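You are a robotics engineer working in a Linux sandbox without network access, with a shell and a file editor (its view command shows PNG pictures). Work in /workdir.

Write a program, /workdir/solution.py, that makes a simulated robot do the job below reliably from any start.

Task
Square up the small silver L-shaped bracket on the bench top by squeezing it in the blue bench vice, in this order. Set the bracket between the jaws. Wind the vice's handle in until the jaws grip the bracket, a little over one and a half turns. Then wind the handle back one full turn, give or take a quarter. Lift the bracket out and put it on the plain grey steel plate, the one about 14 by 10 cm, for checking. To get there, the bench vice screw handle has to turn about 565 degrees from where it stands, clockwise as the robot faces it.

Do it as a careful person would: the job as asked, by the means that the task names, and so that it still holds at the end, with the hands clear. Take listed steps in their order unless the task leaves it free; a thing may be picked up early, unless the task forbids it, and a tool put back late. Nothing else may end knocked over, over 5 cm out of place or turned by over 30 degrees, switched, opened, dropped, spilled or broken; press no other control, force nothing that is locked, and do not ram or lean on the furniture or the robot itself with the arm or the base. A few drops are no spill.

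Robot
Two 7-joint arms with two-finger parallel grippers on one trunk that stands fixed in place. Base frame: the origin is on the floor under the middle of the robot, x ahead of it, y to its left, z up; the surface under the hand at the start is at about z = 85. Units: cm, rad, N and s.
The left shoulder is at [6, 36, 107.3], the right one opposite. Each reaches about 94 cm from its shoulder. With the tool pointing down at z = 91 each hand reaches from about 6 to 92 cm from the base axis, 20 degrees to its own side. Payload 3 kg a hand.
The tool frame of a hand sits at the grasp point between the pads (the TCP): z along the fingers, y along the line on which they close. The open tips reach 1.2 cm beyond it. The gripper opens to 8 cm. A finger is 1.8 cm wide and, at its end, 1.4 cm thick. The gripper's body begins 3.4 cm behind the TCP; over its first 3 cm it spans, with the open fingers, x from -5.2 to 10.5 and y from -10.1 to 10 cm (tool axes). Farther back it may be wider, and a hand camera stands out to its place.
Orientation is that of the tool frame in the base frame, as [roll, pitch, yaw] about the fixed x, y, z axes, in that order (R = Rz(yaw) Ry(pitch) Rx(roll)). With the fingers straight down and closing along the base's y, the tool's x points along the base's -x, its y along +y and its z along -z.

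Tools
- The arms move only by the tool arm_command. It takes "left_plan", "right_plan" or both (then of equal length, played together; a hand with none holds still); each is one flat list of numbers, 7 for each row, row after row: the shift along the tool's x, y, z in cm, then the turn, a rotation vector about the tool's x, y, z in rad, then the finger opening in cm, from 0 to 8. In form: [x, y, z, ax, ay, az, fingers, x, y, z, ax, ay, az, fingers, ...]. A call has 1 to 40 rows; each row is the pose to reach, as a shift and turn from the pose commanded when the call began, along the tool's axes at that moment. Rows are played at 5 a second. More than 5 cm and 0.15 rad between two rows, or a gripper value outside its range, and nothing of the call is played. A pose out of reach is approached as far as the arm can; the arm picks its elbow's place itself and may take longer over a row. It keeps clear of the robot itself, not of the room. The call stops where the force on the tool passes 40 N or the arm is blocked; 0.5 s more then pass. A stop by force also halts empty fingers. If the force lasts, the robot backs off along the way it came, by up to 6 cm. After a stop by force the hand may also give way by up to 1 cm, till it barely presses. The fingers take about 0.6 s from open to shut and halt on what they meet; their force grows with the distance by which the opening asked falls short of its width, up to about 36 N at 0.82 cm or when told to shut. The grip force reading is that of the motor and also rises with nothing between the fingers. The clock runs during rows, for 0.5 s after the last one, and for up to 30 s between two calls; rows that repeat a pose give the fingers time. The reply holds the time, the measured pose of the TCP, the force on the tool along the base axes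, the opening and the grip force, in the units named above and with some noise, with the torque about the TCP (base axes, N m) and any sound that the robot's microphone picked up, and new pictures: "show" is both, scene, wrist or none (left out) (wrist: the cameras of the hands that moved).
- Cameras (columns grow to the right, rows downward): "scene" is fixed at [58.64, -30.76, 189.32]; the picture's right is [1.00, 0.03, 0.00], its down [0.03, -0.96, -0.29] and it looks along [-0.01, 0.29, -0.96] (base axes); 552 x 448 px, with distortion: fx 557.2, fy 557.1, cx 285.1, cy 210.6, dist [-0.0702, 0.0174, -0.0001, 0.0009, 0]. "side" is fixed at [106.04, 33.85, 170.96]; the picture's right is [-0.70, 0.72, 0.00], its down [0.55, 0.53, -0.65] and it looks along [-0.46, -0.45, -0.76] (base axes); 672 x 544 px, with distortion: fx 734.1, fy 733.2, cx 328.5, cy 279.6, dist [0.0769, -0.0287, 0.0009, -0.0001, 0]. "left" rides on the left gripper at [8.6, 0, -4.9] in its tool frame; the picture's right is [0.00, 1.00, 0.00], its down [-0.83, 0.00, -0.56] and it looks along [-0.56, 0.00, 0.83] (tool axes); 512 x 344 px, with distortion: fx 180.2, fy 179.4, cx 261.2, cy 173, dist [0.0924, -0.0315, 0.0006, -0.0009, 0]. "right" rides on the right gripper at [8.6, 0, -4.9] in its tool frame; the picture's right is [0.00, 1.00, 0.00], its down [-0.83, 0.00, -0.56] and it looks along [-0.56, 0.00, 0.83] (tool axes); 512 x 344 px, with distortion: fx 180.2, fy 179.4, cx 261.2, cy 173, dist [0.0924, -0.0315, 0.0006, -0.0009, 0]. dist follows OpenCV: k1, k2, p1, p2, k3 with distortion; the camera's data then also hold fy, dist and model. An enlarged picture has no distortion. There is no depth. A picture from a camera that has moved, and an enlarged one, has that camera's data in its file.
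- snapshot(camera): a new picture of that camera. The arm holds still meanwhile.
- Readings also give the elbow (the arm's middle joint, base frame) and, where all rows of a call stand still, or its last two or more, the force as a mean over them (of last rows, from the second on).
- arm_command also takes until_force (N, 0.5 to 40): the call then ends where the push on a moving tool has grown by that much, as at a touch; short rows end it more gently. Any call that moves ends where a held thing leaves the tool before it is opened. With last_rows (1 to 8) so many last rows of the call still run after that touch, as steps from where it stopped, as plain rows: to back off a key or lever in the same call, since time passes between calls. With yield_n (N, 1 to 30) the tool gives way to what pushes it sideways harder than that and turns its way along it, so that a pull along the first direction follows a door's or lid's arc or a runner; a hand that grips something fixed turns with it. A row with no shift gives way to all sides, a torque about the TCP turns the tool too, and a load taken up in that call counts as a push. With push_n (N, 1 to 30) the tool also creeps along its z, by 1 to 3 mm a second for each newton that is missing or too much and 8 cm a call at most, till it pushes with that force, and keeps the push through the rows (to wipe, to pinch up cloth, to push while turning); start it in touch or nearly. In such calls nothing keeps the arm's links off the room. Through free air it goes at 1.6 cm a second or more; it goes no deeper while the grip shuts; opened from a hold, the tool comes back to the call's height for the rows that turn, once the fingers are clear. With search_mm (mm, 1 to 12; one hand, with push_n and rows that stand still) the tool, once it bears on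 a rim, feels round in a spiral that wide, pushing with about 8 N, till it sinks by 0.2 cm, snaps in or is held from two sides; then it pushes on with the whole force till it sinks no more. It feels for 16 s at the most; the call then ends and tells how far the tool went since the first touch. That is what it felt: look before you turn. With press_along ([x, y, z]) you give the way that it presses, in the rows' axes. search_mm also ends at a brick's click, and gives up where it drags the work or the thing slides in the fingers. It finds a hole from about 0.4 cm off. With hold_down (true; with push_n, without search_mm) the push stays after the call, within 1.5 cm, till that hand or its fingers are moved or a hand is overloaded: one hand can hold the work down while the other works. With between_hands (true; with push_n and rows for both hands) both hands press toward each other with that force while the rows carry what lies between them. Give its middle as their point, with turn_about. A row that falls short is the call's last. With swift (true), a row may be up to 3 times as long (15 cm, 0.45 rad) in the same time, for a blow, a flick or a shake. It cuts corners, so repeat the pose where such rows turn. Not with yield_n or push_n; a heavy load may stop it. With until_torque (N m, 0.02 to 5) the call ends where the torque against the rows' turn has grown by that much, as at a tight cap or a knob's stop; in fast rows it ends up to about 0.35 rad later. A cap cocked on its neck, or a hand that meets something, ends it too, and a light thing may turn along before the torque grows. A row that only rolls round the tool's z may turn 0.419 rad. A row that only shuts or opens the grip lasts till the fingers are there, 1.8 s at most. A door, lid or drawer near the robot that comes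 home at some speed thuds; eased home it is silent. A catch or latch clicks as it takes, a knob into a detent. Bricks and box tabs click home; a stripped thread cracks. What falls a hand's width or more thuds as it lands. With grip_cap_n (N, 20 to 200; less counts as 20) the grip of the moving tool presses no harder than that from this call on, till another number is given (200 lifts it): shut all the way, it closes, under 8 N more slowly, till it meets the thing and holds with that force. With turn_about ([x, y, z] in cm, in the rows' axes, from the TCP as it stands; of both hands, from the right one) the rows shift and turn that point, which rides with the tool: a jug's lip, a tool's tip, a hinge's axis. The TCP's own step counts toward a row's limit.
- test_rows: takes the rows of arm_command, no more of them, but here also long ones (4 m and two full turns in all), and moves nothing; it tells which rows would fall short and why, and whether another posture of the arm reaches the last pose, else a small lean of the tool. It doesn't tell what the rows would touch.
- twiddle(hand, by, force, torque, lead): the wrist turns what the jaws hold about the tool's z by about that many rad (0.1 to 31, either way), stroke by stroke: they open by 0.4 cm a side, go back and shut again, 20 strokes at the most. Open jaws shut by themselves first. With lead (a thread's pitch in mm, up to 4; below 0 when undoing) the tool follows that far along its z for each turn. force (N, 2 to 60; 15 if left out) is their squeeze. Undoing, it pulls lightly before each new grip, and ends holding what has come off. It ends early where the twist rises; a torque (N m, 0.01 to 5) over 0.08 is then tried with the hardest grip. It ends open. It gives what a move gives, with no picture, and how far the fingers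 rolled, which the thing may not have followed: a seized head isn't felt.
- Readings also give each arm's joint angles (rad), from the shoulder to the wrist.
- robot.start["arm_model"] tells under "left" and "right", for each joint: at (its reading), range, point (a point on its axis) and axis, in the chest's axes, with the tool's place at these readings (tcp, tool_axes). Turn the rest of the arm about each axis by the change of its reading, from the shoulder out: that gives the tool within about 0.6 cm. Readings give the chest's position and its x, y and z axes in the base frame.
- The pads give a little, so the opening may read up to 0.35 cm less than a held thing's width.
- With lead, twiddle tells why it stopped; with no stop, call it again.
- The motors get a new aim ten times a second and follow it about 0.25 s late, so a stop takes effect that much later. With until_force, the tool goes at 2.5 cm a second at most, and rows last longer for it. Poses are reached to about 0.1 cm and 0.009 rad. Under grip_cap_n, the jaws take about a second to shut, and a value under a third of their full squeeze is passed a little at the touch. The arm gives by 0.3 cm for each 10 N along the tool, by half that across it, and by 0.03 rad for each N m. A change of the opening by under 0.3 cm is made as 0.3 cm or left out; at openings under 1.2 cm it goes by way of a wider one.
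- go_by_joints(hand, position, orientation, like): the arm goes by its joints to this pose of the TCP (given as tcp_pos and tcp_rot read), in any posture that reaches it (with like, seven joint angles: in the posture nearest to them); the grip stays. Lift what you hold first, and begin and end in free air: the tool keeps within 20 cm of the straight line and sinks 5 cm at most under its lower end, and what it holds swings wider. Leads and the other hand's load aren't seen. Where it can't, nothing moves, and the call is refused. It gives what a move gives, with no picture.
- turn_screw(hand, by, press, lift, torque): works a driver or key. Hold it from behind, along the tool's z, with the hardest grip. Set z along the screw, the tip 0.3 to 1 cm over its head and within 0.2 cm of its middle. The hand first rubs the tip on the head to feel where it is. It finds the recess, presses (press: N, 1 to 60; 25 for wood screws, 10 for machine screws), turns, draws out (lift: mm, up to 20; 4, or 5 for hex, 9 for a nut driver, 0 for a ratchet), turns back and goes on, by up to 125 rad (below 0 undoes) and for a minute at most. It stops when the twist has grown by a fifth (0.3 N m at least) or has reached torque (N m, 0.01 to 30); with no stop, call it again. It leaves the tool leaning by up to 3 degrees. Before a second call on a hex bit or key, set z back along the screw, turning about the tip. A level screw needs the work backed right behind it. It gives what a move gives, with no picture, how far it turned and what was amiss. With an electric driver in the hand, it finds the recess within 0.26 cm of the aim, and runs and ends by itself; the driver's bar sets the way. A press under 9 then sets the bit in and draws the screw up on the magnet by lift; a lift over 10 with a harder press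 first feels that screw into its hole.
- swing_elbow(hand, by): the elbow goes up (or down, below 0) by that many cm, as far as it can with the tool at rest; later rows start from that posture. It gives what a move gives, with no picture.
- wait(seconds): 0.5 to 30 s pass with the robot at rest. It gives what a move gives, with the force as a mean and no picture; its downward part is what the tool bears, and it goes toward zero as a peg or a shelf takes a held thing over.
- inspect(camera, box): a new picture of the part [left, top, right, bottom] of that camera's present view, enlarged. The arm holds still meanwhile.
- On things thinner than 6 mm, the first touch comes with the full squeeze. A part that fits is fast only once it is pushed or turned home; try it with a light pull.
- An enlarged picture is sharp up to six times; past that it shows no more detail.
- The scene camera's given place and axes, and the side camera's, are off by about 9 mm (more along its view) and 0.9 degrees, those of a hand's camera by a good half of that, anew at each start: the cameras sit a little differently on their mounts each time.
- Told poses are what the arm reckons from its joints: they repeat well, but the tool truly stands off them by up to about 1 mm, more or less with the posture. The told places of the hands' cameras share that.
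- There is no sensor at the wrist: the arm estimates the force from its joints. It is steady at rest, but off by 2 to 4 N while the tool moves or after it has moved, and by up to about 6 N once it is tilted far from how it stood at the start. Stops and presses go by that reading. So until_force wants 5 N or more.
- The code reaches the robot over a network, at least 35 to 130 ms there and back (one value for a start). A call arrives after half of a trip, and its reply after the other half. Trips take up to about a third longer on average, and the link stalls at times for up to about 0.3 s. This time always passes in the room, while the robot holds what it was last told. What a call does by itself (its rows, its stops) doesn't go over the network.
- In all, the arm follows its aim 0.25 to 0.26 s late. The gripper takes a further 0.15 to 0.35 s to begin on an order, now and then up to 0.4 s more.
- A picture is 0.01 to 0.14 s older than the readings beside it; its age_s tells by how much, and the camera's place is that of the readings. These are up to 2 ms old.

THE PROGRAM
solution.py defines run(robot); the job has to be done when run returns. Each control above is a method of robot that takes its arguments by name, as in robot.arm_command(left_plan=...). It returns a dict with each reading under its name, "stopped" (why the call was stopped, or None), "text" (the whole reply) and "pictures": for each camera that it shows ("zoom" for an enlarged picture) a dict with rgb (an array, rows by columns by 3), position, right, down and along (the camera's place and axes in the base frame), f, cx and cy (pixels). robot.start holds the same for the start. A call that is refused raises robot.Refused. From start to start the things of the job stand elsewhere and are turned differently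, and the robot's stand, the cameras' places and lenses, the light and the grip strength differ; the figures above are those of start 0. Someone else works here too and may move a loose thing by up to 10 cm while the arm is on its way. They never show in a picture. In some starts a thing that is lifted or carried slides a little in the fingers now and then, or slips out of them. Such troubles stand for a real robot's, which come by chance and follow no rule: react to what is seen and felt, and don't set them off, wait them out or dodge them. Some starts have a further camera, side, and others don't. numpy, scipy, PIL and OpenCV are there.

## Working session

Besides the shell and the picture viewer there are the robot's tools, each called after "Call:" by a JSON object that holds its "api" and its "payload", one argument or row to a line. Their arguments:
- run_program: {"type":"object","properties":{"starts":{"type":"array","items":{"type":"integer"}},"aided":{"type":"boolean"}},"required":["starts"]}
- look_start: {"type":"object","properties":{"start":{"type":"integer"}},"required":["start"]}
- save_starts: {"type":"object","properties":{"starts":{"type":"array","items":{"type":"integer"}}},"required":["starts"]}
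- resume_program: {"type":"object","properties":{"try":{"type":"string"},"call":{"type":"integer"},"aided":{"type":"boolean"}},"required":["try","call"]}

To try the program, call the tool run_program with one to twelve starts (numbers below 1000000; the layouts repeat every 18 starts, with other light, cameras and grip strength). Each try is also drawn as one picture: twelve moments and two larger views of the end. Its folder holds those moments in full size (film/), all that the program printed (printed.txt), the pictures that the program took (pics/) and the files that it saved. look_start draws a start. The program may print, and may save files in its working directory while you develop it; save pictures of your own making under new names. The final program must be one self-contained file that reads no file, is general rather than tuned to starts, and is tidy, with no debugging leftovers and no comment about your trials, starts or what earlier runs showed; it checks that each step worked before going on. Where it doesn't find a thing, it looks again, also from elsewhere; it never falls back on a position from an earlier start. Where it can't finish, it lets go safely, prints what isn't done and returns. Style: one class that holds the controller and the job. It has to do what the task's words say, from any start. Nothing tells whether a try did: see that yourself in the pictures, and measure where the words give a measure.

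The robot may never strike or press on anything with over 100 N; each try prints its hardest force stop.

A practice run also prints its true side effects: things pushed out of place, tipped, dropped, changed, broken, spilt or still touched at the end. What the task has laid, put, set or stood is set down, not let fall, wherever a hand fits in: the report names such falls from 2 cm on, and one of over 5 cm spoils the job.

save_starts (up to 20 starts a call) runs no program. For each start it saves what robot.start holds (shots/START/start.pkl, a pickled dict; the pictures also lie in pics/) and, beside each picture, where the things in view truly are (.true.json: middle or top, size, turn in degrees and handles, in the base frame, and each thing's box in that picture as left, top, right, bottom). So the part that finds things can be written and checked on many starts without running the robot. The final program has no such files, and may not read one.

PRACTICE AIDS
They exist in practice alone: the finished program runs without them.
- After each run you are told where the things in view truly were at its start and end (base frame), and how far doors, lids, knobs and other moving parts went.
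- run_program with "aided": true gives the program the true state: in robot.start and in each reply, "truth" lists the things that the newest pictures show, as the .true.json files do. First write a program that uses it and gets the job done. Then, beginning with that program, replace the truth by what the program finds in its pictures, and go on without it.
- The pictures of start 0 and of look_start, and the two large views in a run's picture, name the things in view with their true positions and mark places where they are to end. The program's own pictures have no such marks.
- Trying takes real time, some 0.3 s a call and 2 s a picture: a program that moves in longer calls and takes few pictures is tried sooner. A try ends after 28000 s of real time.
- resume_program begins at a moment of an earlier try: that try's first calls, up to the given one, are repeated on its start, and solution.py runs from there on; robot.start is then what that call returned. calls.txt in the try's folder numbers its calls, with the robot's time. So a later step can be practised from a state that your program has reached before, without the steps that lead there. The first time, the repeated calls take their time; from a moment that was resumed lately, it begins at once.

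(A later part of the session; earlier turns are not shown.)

Call:
{"api": "run_program", "payload": {
  "starts": [209,210,211,212,213,214,215,216,217]
}}

```text
start 209: the program ran to its end; ended at 436 s after 287 calls; force stops 0; side effects: none; picture: runs/025_start209/film.png
truly, at the start (base frame, cm): rough bracket middle [85.0, -11.0, 87.0], turned 90.0 degrees; bench vice top [79.7, 10.0, 95.3], turned -90.0 degrees; bench vice screw handle middle [56.9, 10.0, 97.3], turned to -0.0 degrees (shut 0.0, open 360.0); bright steel plate middle [84.0, -26.0, 85.6], turned -180.0 degrees; bench vice jaw middle [74.4, 10.0, 94.7], slid to -0.0 (shut 1.1, open -5.0); sanding block middle [65.0, -40.0, 86.5], turned 90.0 degrees; rusty shaft middle [80.0, -43.0, 86.1], turned 90.0 degrees; rusty flange middle [98.0, -14.0, 86.2], turned 90.0 degrees
truly, at the end (base frame, cm): rough bracket middle [84.1, -26.0, 88.2], turned 91.0 degrees; bench vice top [79.7, 10.0, 95.3], turned -90.0 degrees; bench vice screw handle middle [56.9, 11.7, 92.2], turned to 216.9 degrees (shut 0.0, open 360.0); bright steel plate middle [84.0, -26.0, 85.6], turned -180.0 degrees; sanding block middle [65.0, -40.0, 86.5], turned 90.0 degrees; bench vice jaw middle [74.6, 10.0, 94.7], slid to 0.24 (shut 1.1, open -5.0); rusty shaft middle [80.0, -43.0, 86.1], turned 90.0 degrees
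truly, parts that move: bench vice screw handle turns from 0 (shut) to 360 (open) degrees: -0 at the start, -1.1 to 575.7 on the way, 216.9 at the end; bench vice jaw slides from 11 (shut) to -50 (open) mm: -0 at the start, -0 to 6.4 on the way, 2.4 at the end; ultrasonic bath timer dial turns from 0 (shut) to 60 (open) degrees: 0 at the start, 0 to 0 on the way, 0 at the end; ultrasonic bath start button slides from 0 (shut) to 4 (open) mm: -0 at the start, -0 to -0 on the way, -0 at the end; ultrasonic bath lid turns from 0 (shut) to 105 (open) degrees: -0 at the start, -0 to -0 on the way, -0 at the end
The bracket was squeezed in the vice and lies on the plate.

start 210: the program ran to its end; ended at 429 s after 287 calls; force stops 0; side effects: none; picture: runs/025_start210/film.png
truly, at the start (base frame, cm): rough bracket middle [85.0, -11.0, 87.0], turned 90.0 degrees; bench vice top [79.7, 10.0, 95.3], turned -90.0 degrees; bench vice screw handle middle [56.9, 10.0, 97.3], turned to -0.0 degrees (shut 0.0, open 360.0); bright steel plate middle [84.0, -26.0, 85.6], turned 180.0 degrees; sanding block middle [65.0, -40.0, 86.5], turned 90.0 degrees; bench vice jaw middle [74.4, 10.0, 94.7], slid to -0.0 (shut 1.1, open -5.0); rusty shaft middle [80.0, -43.0, 86.1], turned 90.0 degrees
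truly, at the end (base frame, cm): rough bracket middle [84.0, -26.0, 88.2], turned 90.0 degrees; bench vice top [79.7, 10.0, 95.3], turned -90.0 degrees; bench vice screw handle middle [56.9, 11.7, 92.2], turned to 216.9 degrees (shut 0.0, open 360.0); bright steel plate middle [84.0, -26.0, 85.6], turned -180.0 degrees; sanding block middle [65.0, -40.0, 86.5], turned 90.0 degrees; bench vice jaw middle [74.6, 10.0, 94.7], slid to 0.24 (shut 1.1, open -5.0); rusty shaft middle [80.0, -43.0, 86.1], turned 90.0 degrees
truly, parts that move: bench vice screw handle turns from 0 (shut) to 360 (open) degrees: -0 at the start, -1.4 to 575.9 on the way, 216.9 at the end; bench vice jaw slides from 11 (shut) to -50 (open) mm: -0 at the start, -0 to 6.4 on the way, 2.4 at the end; ultrasonic bath timer dial turns from 0 (shut) to 60 (open) degrees: 0 at the start, 0 to 0 on the way, 0 at the end; ultrasonic bath start button slides from 0 (shut) to 4 (open) mm: -0 at the start, -0 to -0 on the way, -0 at the end; ultrasonic bath lid turns from 0 (shut) to 105 (open) degrees: -0 at the start, -0 to -0 on the way, -0 at the end
The bracket was squeezed in the vice and lies on the plate.

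start 211: the program ran to its end; ended at 430 s after 287 calls; force stops 0; side effects: none; picture: runs/025_start211/film.png
truly, at the start (base frame, cm): rough bracket middle [85.0, -11.0, 87.0], turned 90.0 degrees; bench vice top [79.7, 10.0, 95.3], turned -90.0 degrees; bench vice screw handle middle [56.9, 10.0, 97.3], turned to -0.0 degrees (shut 0.0, open 360.0); bright steel plate middle [84.0, -26.0, 85.6], turned -180.0 degrees; sanding block middle [65.0, -40.0, 86.5], turned 90.0 degrees; bench vice jaw middle [74.4, 10.0, 94.7], slid to -0.0 (shut 1.1, open -5.0); rusty shaft middle [80.0, -43.0, 86.1], turned 90.0 degrees
truly, at the end (base frame, cm): rough bracket middle [84.1, -25.9, 88.2], turned 90.0 degrees; bench vice top [79.7, 10.0, 95.3], turned -90.0 degrees; bench vice screw handle middle [56.9, 11.7, 92.2], turned to 216.4 degrees (shut 0.0, open 360.0); bright steel plate middle [84.0, -26.0, 85.6], turned -180.0 degrees; sanding block middle [65.0, -40.0, 86.5], turned 90.0 degrees; bench vice jaw middle [74.6, 10.0, 94.7], slid to 0.24 (shut 1.1, open -5.0); rusty shaft middle [80.0, -43.0, 86.1], turned 90.0 degrees
truly, parts that move: bench vice screw handle turns from 0 (shut) to 360 (open) degrees: -0 at the start, -0.4 to 576.2 on the way, 216.4 at the end; bench vice jaw slides from 11 (shut) to -50 (open) mm: -0 at the start, -0 to 6.4 on the way, 2.4 at the end; ultrasonic bath timer dial turns from 0 (shut) to 60 (open) degrees: 0 at the start, 0 to 0 on the way, 0 at the end; ultrasonic bath start button slides from 0 (shut) to 4 (open) mm: -0 at the start, -0 to -0 on the way, -0 at the end; ultrasonic bath lid turns from 0 (shut) to 105 (open) degrees: -0 at the start, -0 to -0 on the way, -0 at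 the end
The bracket was squeezed in the vice and lies on the plate.

start 212: the program ran to its end; ended at 435 s after 287 calls; force stops 0; side effects: none; picture: runs/025_start212/film.png
truly, at the start (base frame, cm): rough bracket middle [85.0, -11.0, 87.0], turned 90.0 degrees; bench vice top [79.7, 10.0, 95.3], turned -90.0 degrees; bench vice screw handle middle [56.9, 10.0, 97.3], turned to -0.0 degrees (shut 0.0, open 360.0); bright steel plate middle [84.0, -26.0, 85.6], turned -180.0 degrees; sanding block middle [65.0, -40.0, 86.5], turned 90.0 degrees; bench vice jaw middle [74.4, 10.0, 94.7], slid to -0.0 (shut 1.1, open -5.0); rusty shaft middle [80.0, -43.0, 86.1], turned 90.0 degrees
truly, at the end (base frame, cm): rough bracket middle [84.0, -26.0, 88.2], turned 90.0 degrees; bench vice top [79.7, 10.0, 95.3], turned -90.0 degrees; bench vice screw handle middle [56.9, 11.7, 92.2], turned to 217.1 degrees (shut 0.0, open 360.0); bright steel plate middle [84.0, -26.0, 85.6], turned -180.0 degrees; sanding block middle [65.0, -40.0, 86.5], turned 90.0 degrees; rusty shaft middle [80.0, -43.0, 86.1], turned 90.0 degrees; bench vice jaw middle [74.6, 10.0, 94.7], slid to 0.24 (shut 1.1, open -5.0)
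truly, parts that move: bench vice screw handle turns from 0 (shut) to 360 (open) degrees: -0 at the start, -1.3 to 576.3 on the way, 217.1 at the end; bench vice jaw slides from 11 (shut) to -50 (open) mm: -0 at the start, -0 to 6.4 on the way, 2.4 at the end; ultrasonic bath timer dial turns from 0 (shut) to 60 (open) degrees: 0 at the start, 0 to 0 on the way, 0 at the end; ultrasonic bath start button slides from 0 (shut) to 4 (open) mm: -0 at the start, -0 to -0 on the way, -0 at the end; ultrasonic bath lid turns from 0 (shut) to 105 (open) degrees: -0 at the start, -0 to -0 on the way, -0 at the end
The bracket was squeezed in the vice and lies on the plate.

start 213: the program ran to its end; ended at 436 s after 287 calls; force stops 0; side effects: none; picture: runs/025_start213/film.png
truly, at the start (base frame, cm): rough bracket middle [85.0, -11.0, 87.0], turned 90.0 degrees; bench vice top [79.7, 10.0, 95.3], turned -90.0 degrees; bench vice screw handle middle [56.9, 10.0, 97.3], turned to -0.0 degrees (shut 0.0, open 360.0); bright steel plate middle [84.0, -26.0, 85.6], turned 180.0 degrees; bench vice jaw middle [74.4, 10.0, 94.7], slid to -0.0 (shut 1.1, open -5.0); sanding block middle [65.0, -40.0, 86.5], turned 90.0 degrees; rusty shaft middle [80.0, -43.0, 86.1], turned 90.0 degrees
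truly, at the end (base frame, cm): rough bracket middle [83.9, -26.1, 88.2], turned 90.0 degrees; bench vice top [79.7, 10.0, 95.3], turned -90.0 degrees; bench vice screw handle middle [56.9, 11.7, 92.2], turned to 217.0 degrees (shut 0.0, open 360.0); bright steel plate middle [84.0, -26.0, 85.6], turned 180.0 degrees; sanding block middle [65.0, -40.0, 86.5], turned 90.0 degrees; rusty shaft middle [80.0, -43.0, 86.1], turned 90.0 degrees; bench vice jaw middle [74.6, 10.0, 94.7], slid to 0.24 (shut 1.1, open -5.0)
truly, parts that move: bench vice screw handle turns from 0 (shut) to 360 (open) degrees: -0 at the start, -1 to 576.4 on the way, 217 at the end; bench vice jaw slides from 11 (shut) to -50 (open) mm: -0 at the start, -0 to 6.4 on the way, 2.4 at the end; ultrasonic bath timer dial turns from 0 (shut) to 60 (open) degrees: 0 at the start, 0 to 0 on the way, 0 at the end; ultrasonic bath start button slides from 0 (shut) to 4 (open) mm: -0 at the start, -0 to -0 on the way, -0 at the end; ultrasonic bath lid turns from 0 (shut) to 105 (open) degrees: -0 at the start, -0 to -0 on the way, -0 at the end
The bracket was squeezed in the vice and lies on the plate.

start 214: the program ran to its end; ended at 468 s after 313 calls; force stops 0; side effects: none; picture: runs/025_start214/film.png
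truly, at the start (base frame, cm): rough bracket middle [85.0, -11.0, 87.0], turned 90.0 degrees; bench vice top [79.7, 10.0, 95.3], turned -90.0 degrees; bench vice screw handle middle [56.9, 10.0, 97.3], turned to -0.0 degrees (shut 0.0, open 360.0); bright steel plate middle [84.0, -26.0, 85.6], turned 180.0 degrees; bench vice jaw middle [74.4, 10.0, 94.7], slid to -0.0 (shut 1.1, open -5.0); sanding block middle [65.0, -40.0, 86.5], turned 90.0 degrees; rusty shaft middle [80.0, -43.0, 86.1], turned 90.0 degrees
truly, at the end (base frame, cm): rough bracket middle [84.0, -25.9, 88.2], turned 90.0 degrees; bench vice top [79.7, 10.0, 95.3], turned -90.0 degrees; bench vice screw handle middle [56.9, 11.7, 92.2], turned to 217.2 degrees (shut 0.0, open 360.0); bright steel plate middle [84.0, -26.0, 85.6], turned 180.0 degrees; sanding block middle [65.0, -40.0, 86.5], turned 90.0 degrees; bench vice jaw middle [74.6, 10.0, 94.7], slid to 0.24 (shut 1.1, open -5.0); rusty shaft middle [80.0, -43.0, 86.1], turned 90.0 degrees
truly, parts that move: bench vice screw handle turns from 0 (shut) to 360 (open) degrees: -0 at the start, -1.5 to 576.8 on the way, 217.2 at the end; bench vice jaw slides from 11 (shut) to -50 (open) mm: -0 at the start, -0 to 6.4 on the way, 2.4 at the end; ultrasonic bath timer dial turns from 0 (shut) to 60 (open) degrees: 0 at the start, 0 to 0 on the way, 0 at the end; ultrasonic bath start button slides from 0 (shut) to 4 (open) mm: -0 at the start, -0 to -0 on the way, -0 at the end; ultrasonic bath lid turns from 0 (shut) to 105 (open) degrees: -0 at the start, -0 to -0 on the way, -0 at the end
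On the way to the plate: it slipped out of the fingers; trying again.
The bracket was squeezed in the vice and lies on the plate.

start 215: the program ran to its end; ended at 488 s after 339 calls; force stops 0; side effects: none; picture: runs/025_start215/film.png
truly, at the start (base frame, cm): rough bracket middle [90.0, -6.0, 87.0], turned 90.0 degrees; bench vice top [84.7, 15.0, 95.3], turned -90.0 degrees; bench vice screw handle middle [61.9, 15.0, 97.3], turned to -0.0 degrees (shut 0.0, open 360.0); bright steel plate middle [89.0, -21.0, 85.6], turned 180.0 degrees; sanding block middle [70.0, -35.0, 86.5], turned 90.0 degrees; bench vice jaw middle [79.4, 15.0, 94.7], slid to -0.0 (shut 1.1, open -5.0)
truly, at the end (base frame, cm): rough bracket middle [89.1, -20.9, 88.2], turned 90.0 degrees; bench vice top [84.7, 15.0, 95.3], turned -90.0 degrees; bench vice screw handle middle [61.9, 16.7, 92.2], turned to 216.6 degrees (shut 0.0, open 360.0); bright steel plate middle [89.0, -21.0, 85.6], turned -180.0 degrees; sanding block middle [70.0, -35.0, 86.5], turned 90.0 degrees; bench vice jaw middle [79.6, 15.0, 94.7], slid to 0.24 (shut 1.1, open -5.0); rusty shaft middle [85.0, -38.0, 86.1], turned 90.0 degrees
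truly, parts that move: bench vice screw handle turns from 0 (shut) to 360 (open) degrees: -0 at the start, -2.4 to 576.1 on the way, 216.6 at the end; bench vice jaw slides from 11 (shut) to -50 (open) mm: -0 at the start, -0 to 6.4 on the way, 2.4 at the end; ultrasonic bath timer dial turns from 0 (shut) to 60 (open) degrees: 0 at the start, 0 to 0 on the way, 0 at the end; ultrasonic bath start button slides from 0 (shut) to 4 (open) mm: -0 at the start, -0 to -0 on the way, -0 at the end; ultrasonic bath lid turns from 0 (shut) to 105 (open) degrees: -0 at the start, -0 to -0 on the way, -0 at the end
The bracket was squeezed in the vice and lies on the plate.

start 216: the program ran to its end; ended at 426 s after 288 calls; force stops 0; side effects: none; picture: runs/025_start216/film.png
truly, at the start (base frame, cm): rough bracket middle [85.0, -11.0, 87.0], turned 90.0 degrees; bench vice top [79.7, 10.0, 95.3], turned -90.0 degrees; bench vice screw handle middle [56.9, 10.0, 97.3], turned to -0.0 degrees (shut 0.0, open 360.0); bright steel plate middle [84.0, -26.0, 85.6], turned 180.0 degrees; bench vice jaw middle [74.4, 10.0, 94.7], slid to -0.0 (shut 1.1, open -5.0); sanding block middle [65.0, -40.0, 86.5], turned 90.0 degrees; rusty shaft middle [80.0, -43.0, 86.1], turned 90.0 degrees
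truly, at the end (base frame, cm): rough bracket middle [84.0, -26.0, 88.2], turned 90.0 degrees; bench vice top [79.7, 10.0, 95.3], turned -90.0 degrees; bench vice screw handle middle [56.9, 11.7, 92.2], turned to 216.9 degrees (shut 0.0, open 360.0); bright steel plate middle [84.0, -26.0, 85.6], turned 180.0 degrees; sanding block middle [65.0, -40.0, 86.5], turned 90.0 degrees; rusty shaft middle [80.0, -43.0, 86.1], turned 90.0 degrees; bench vice jaw middle [74.6, 10.0, 94.7], slid to 0.24 (shut 1.1, open -5.0)
truly, parts that move: bench vice screw handle turns from 0 (shut) to 360 (open) degrees: -0 at the start, -0.5 to 576.6 on the way, 216.9 at the end; bench vice jaw slides from 11 (shut) to -50 (open) mm: -0 at the start, -0 to 6.4 on the way, 2.4 at the end; ultrasonic bath timer dial turns from 0 (shut) to 60 (open) degrees: 0 at the start, 0 to 0 on the way, 0 at the end; ultrasonic bath start button slides from 0 (shut) to 4 (open) mm: -0 at the start, -0 to -0 on the way, -0 at the end; ultrasonic bath lid turns from 0 (shut) to 105 (open) degrees: -0 at the start, -0 to -0 on the way, -0 at the end
The bracket was squeezed in the vice and lies on the plate.

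start 217: the program ran to its end; ended at 434 s after 287 calls; force stops 0; side effects: none; picture: runs/025_start217/film.png
truly, at the start (base frame, cm): rough bracket middle [85.0, -11.0, 87.0], turned 90.0 degrees; bench vice top [79.7, 10.0, 95.3], turned -90.0 degrees; bench vice screw handle middle [56.9, 10.0, 97.3], turned to -0.0 degrees (shut 0.0, open 360.0); bright steel plate middle [84.0, -26.0, 85.6], turned 180.0 degrees; bench vice jaw middle [74.4, 10.0, 94.7], slid to -0.0 (shut 1.1, open -5.0); sanding block middle [65.0, -40.0, 86.5], turned 90.0 degrees
truly, at the end (base frame, cm): rough bracket middle [84.1, -25.9, 88.2], turned 90.0 degrees; bench vice top [79.7, 10.0, 95.3], turned -90.0 degrees; bench vice screw handle middle [56.9, 11.7, 92.2], turned to 216.3 degrees (shut 0.0, open 360.0); bright steel plate middle [84.0, -26.0, 85.6], turned 180.0 degrees; sanding block middle [65.0, -40.0, 86.5], turned 90.0 degrees; bench vice jaw middle [74.6, 10.0, 94.7], slid to 0.24 (shut 1.1, open -5.0); rusty shaft middle [80.0, -43.0, 86.1], turned 90.0 degrees
truly, parts that move: bench vice screw handle turns from 0 (shut) to 360 (open) degrees: -0 at the start, -2.1 to 576.1 on the way, 216.3 at the end; bench vice jaw slides from 11 (shut) to -50 (open) mm: -0 at the start, -0 to 6.4 on the way, 2.4 at the end; ultrasonic bath timer dial turns from 0 (shut) to 60 (open) degrees: 0 at the start, 0 to 0 on the way, 0 at the end; ultrasonic bath start button slides from 0 (shut) to 4 (open) mm: -0 at the start, -0 to -0 on the way, -0 at the end; ultrasonic bath lid turns from 0 (shut) to 105 (open) degrees: -0 at the start, -0 to -0 on the way, -0 at the end
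The bracket was squeezed in the vice and lies on the plate.
```

```bash
cd /workdir; for d in runs/024_* runs/025_*; do cmp -s solution.py $d/solution.py || echo "differs: $d"; done; ls -d runs/024_* runs/025_* | wc -l; grep -c "slipped" runs/02[45]_*/printed.txt | grep -v ":0"; grep -c "not where it was" runs/02[45]_*/printed.txt | grep -v ":0"; grep -L "lies on the plate" runs/02[45]_*/printed.txt; grep -n "open(\|pickle\|truth\|dev hook" solution.py; tail -4 solution.py
```

```text
18
runs/024_start203/printed.txt:1
runs/024_start204/printed.txt:1
runs/024_start208/printed.txt:2
runs/025_start214/printed.txt:1
runs/024_start205/printed.txt:1
runs/024_start208/printed.txt:1


def run(robot):
    BracketJob(robot).run()
```

View /workdir/runs/024_start208/film.png

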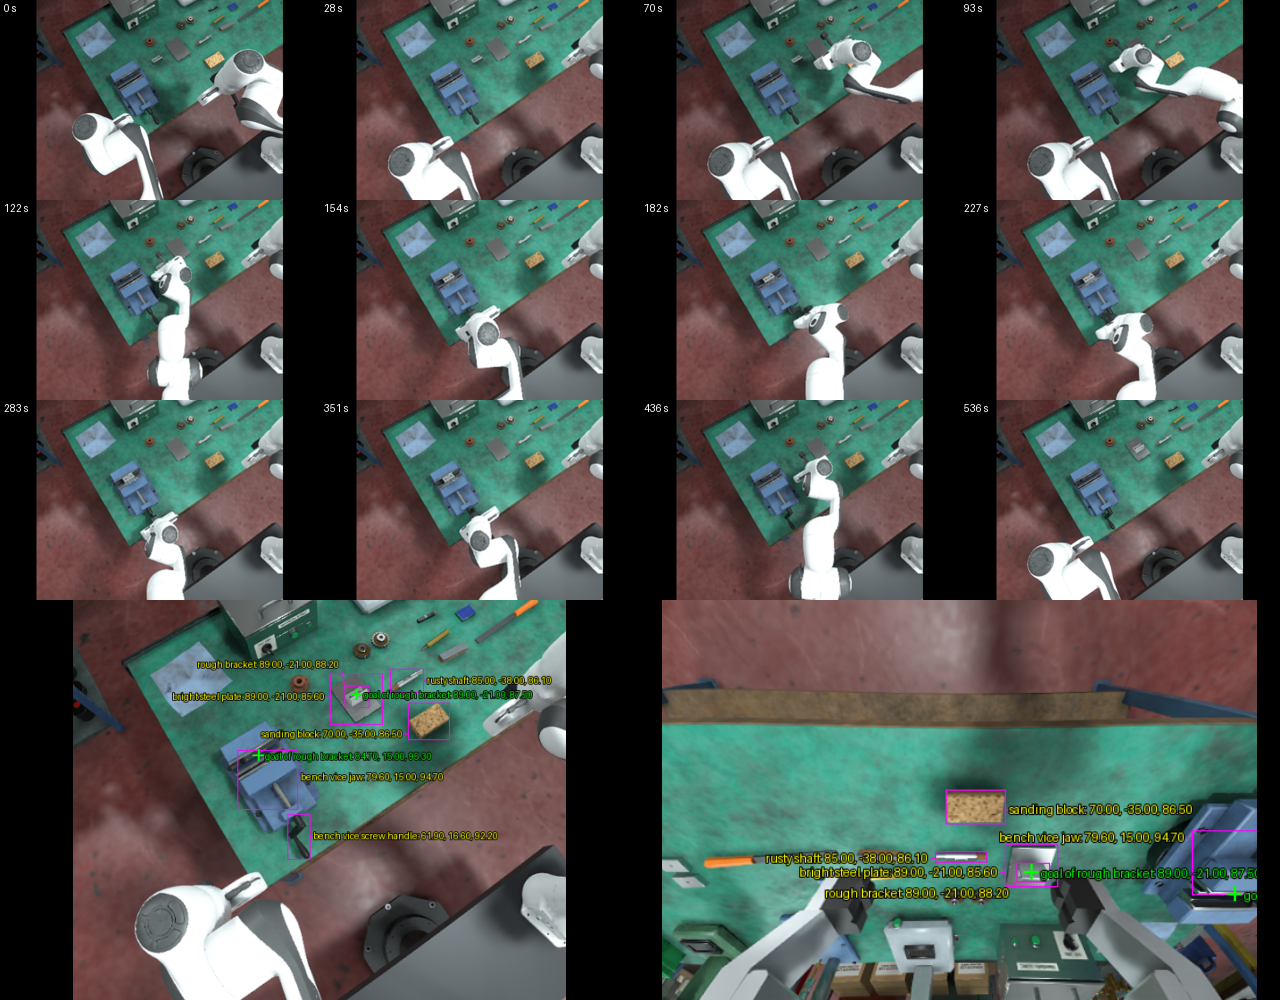

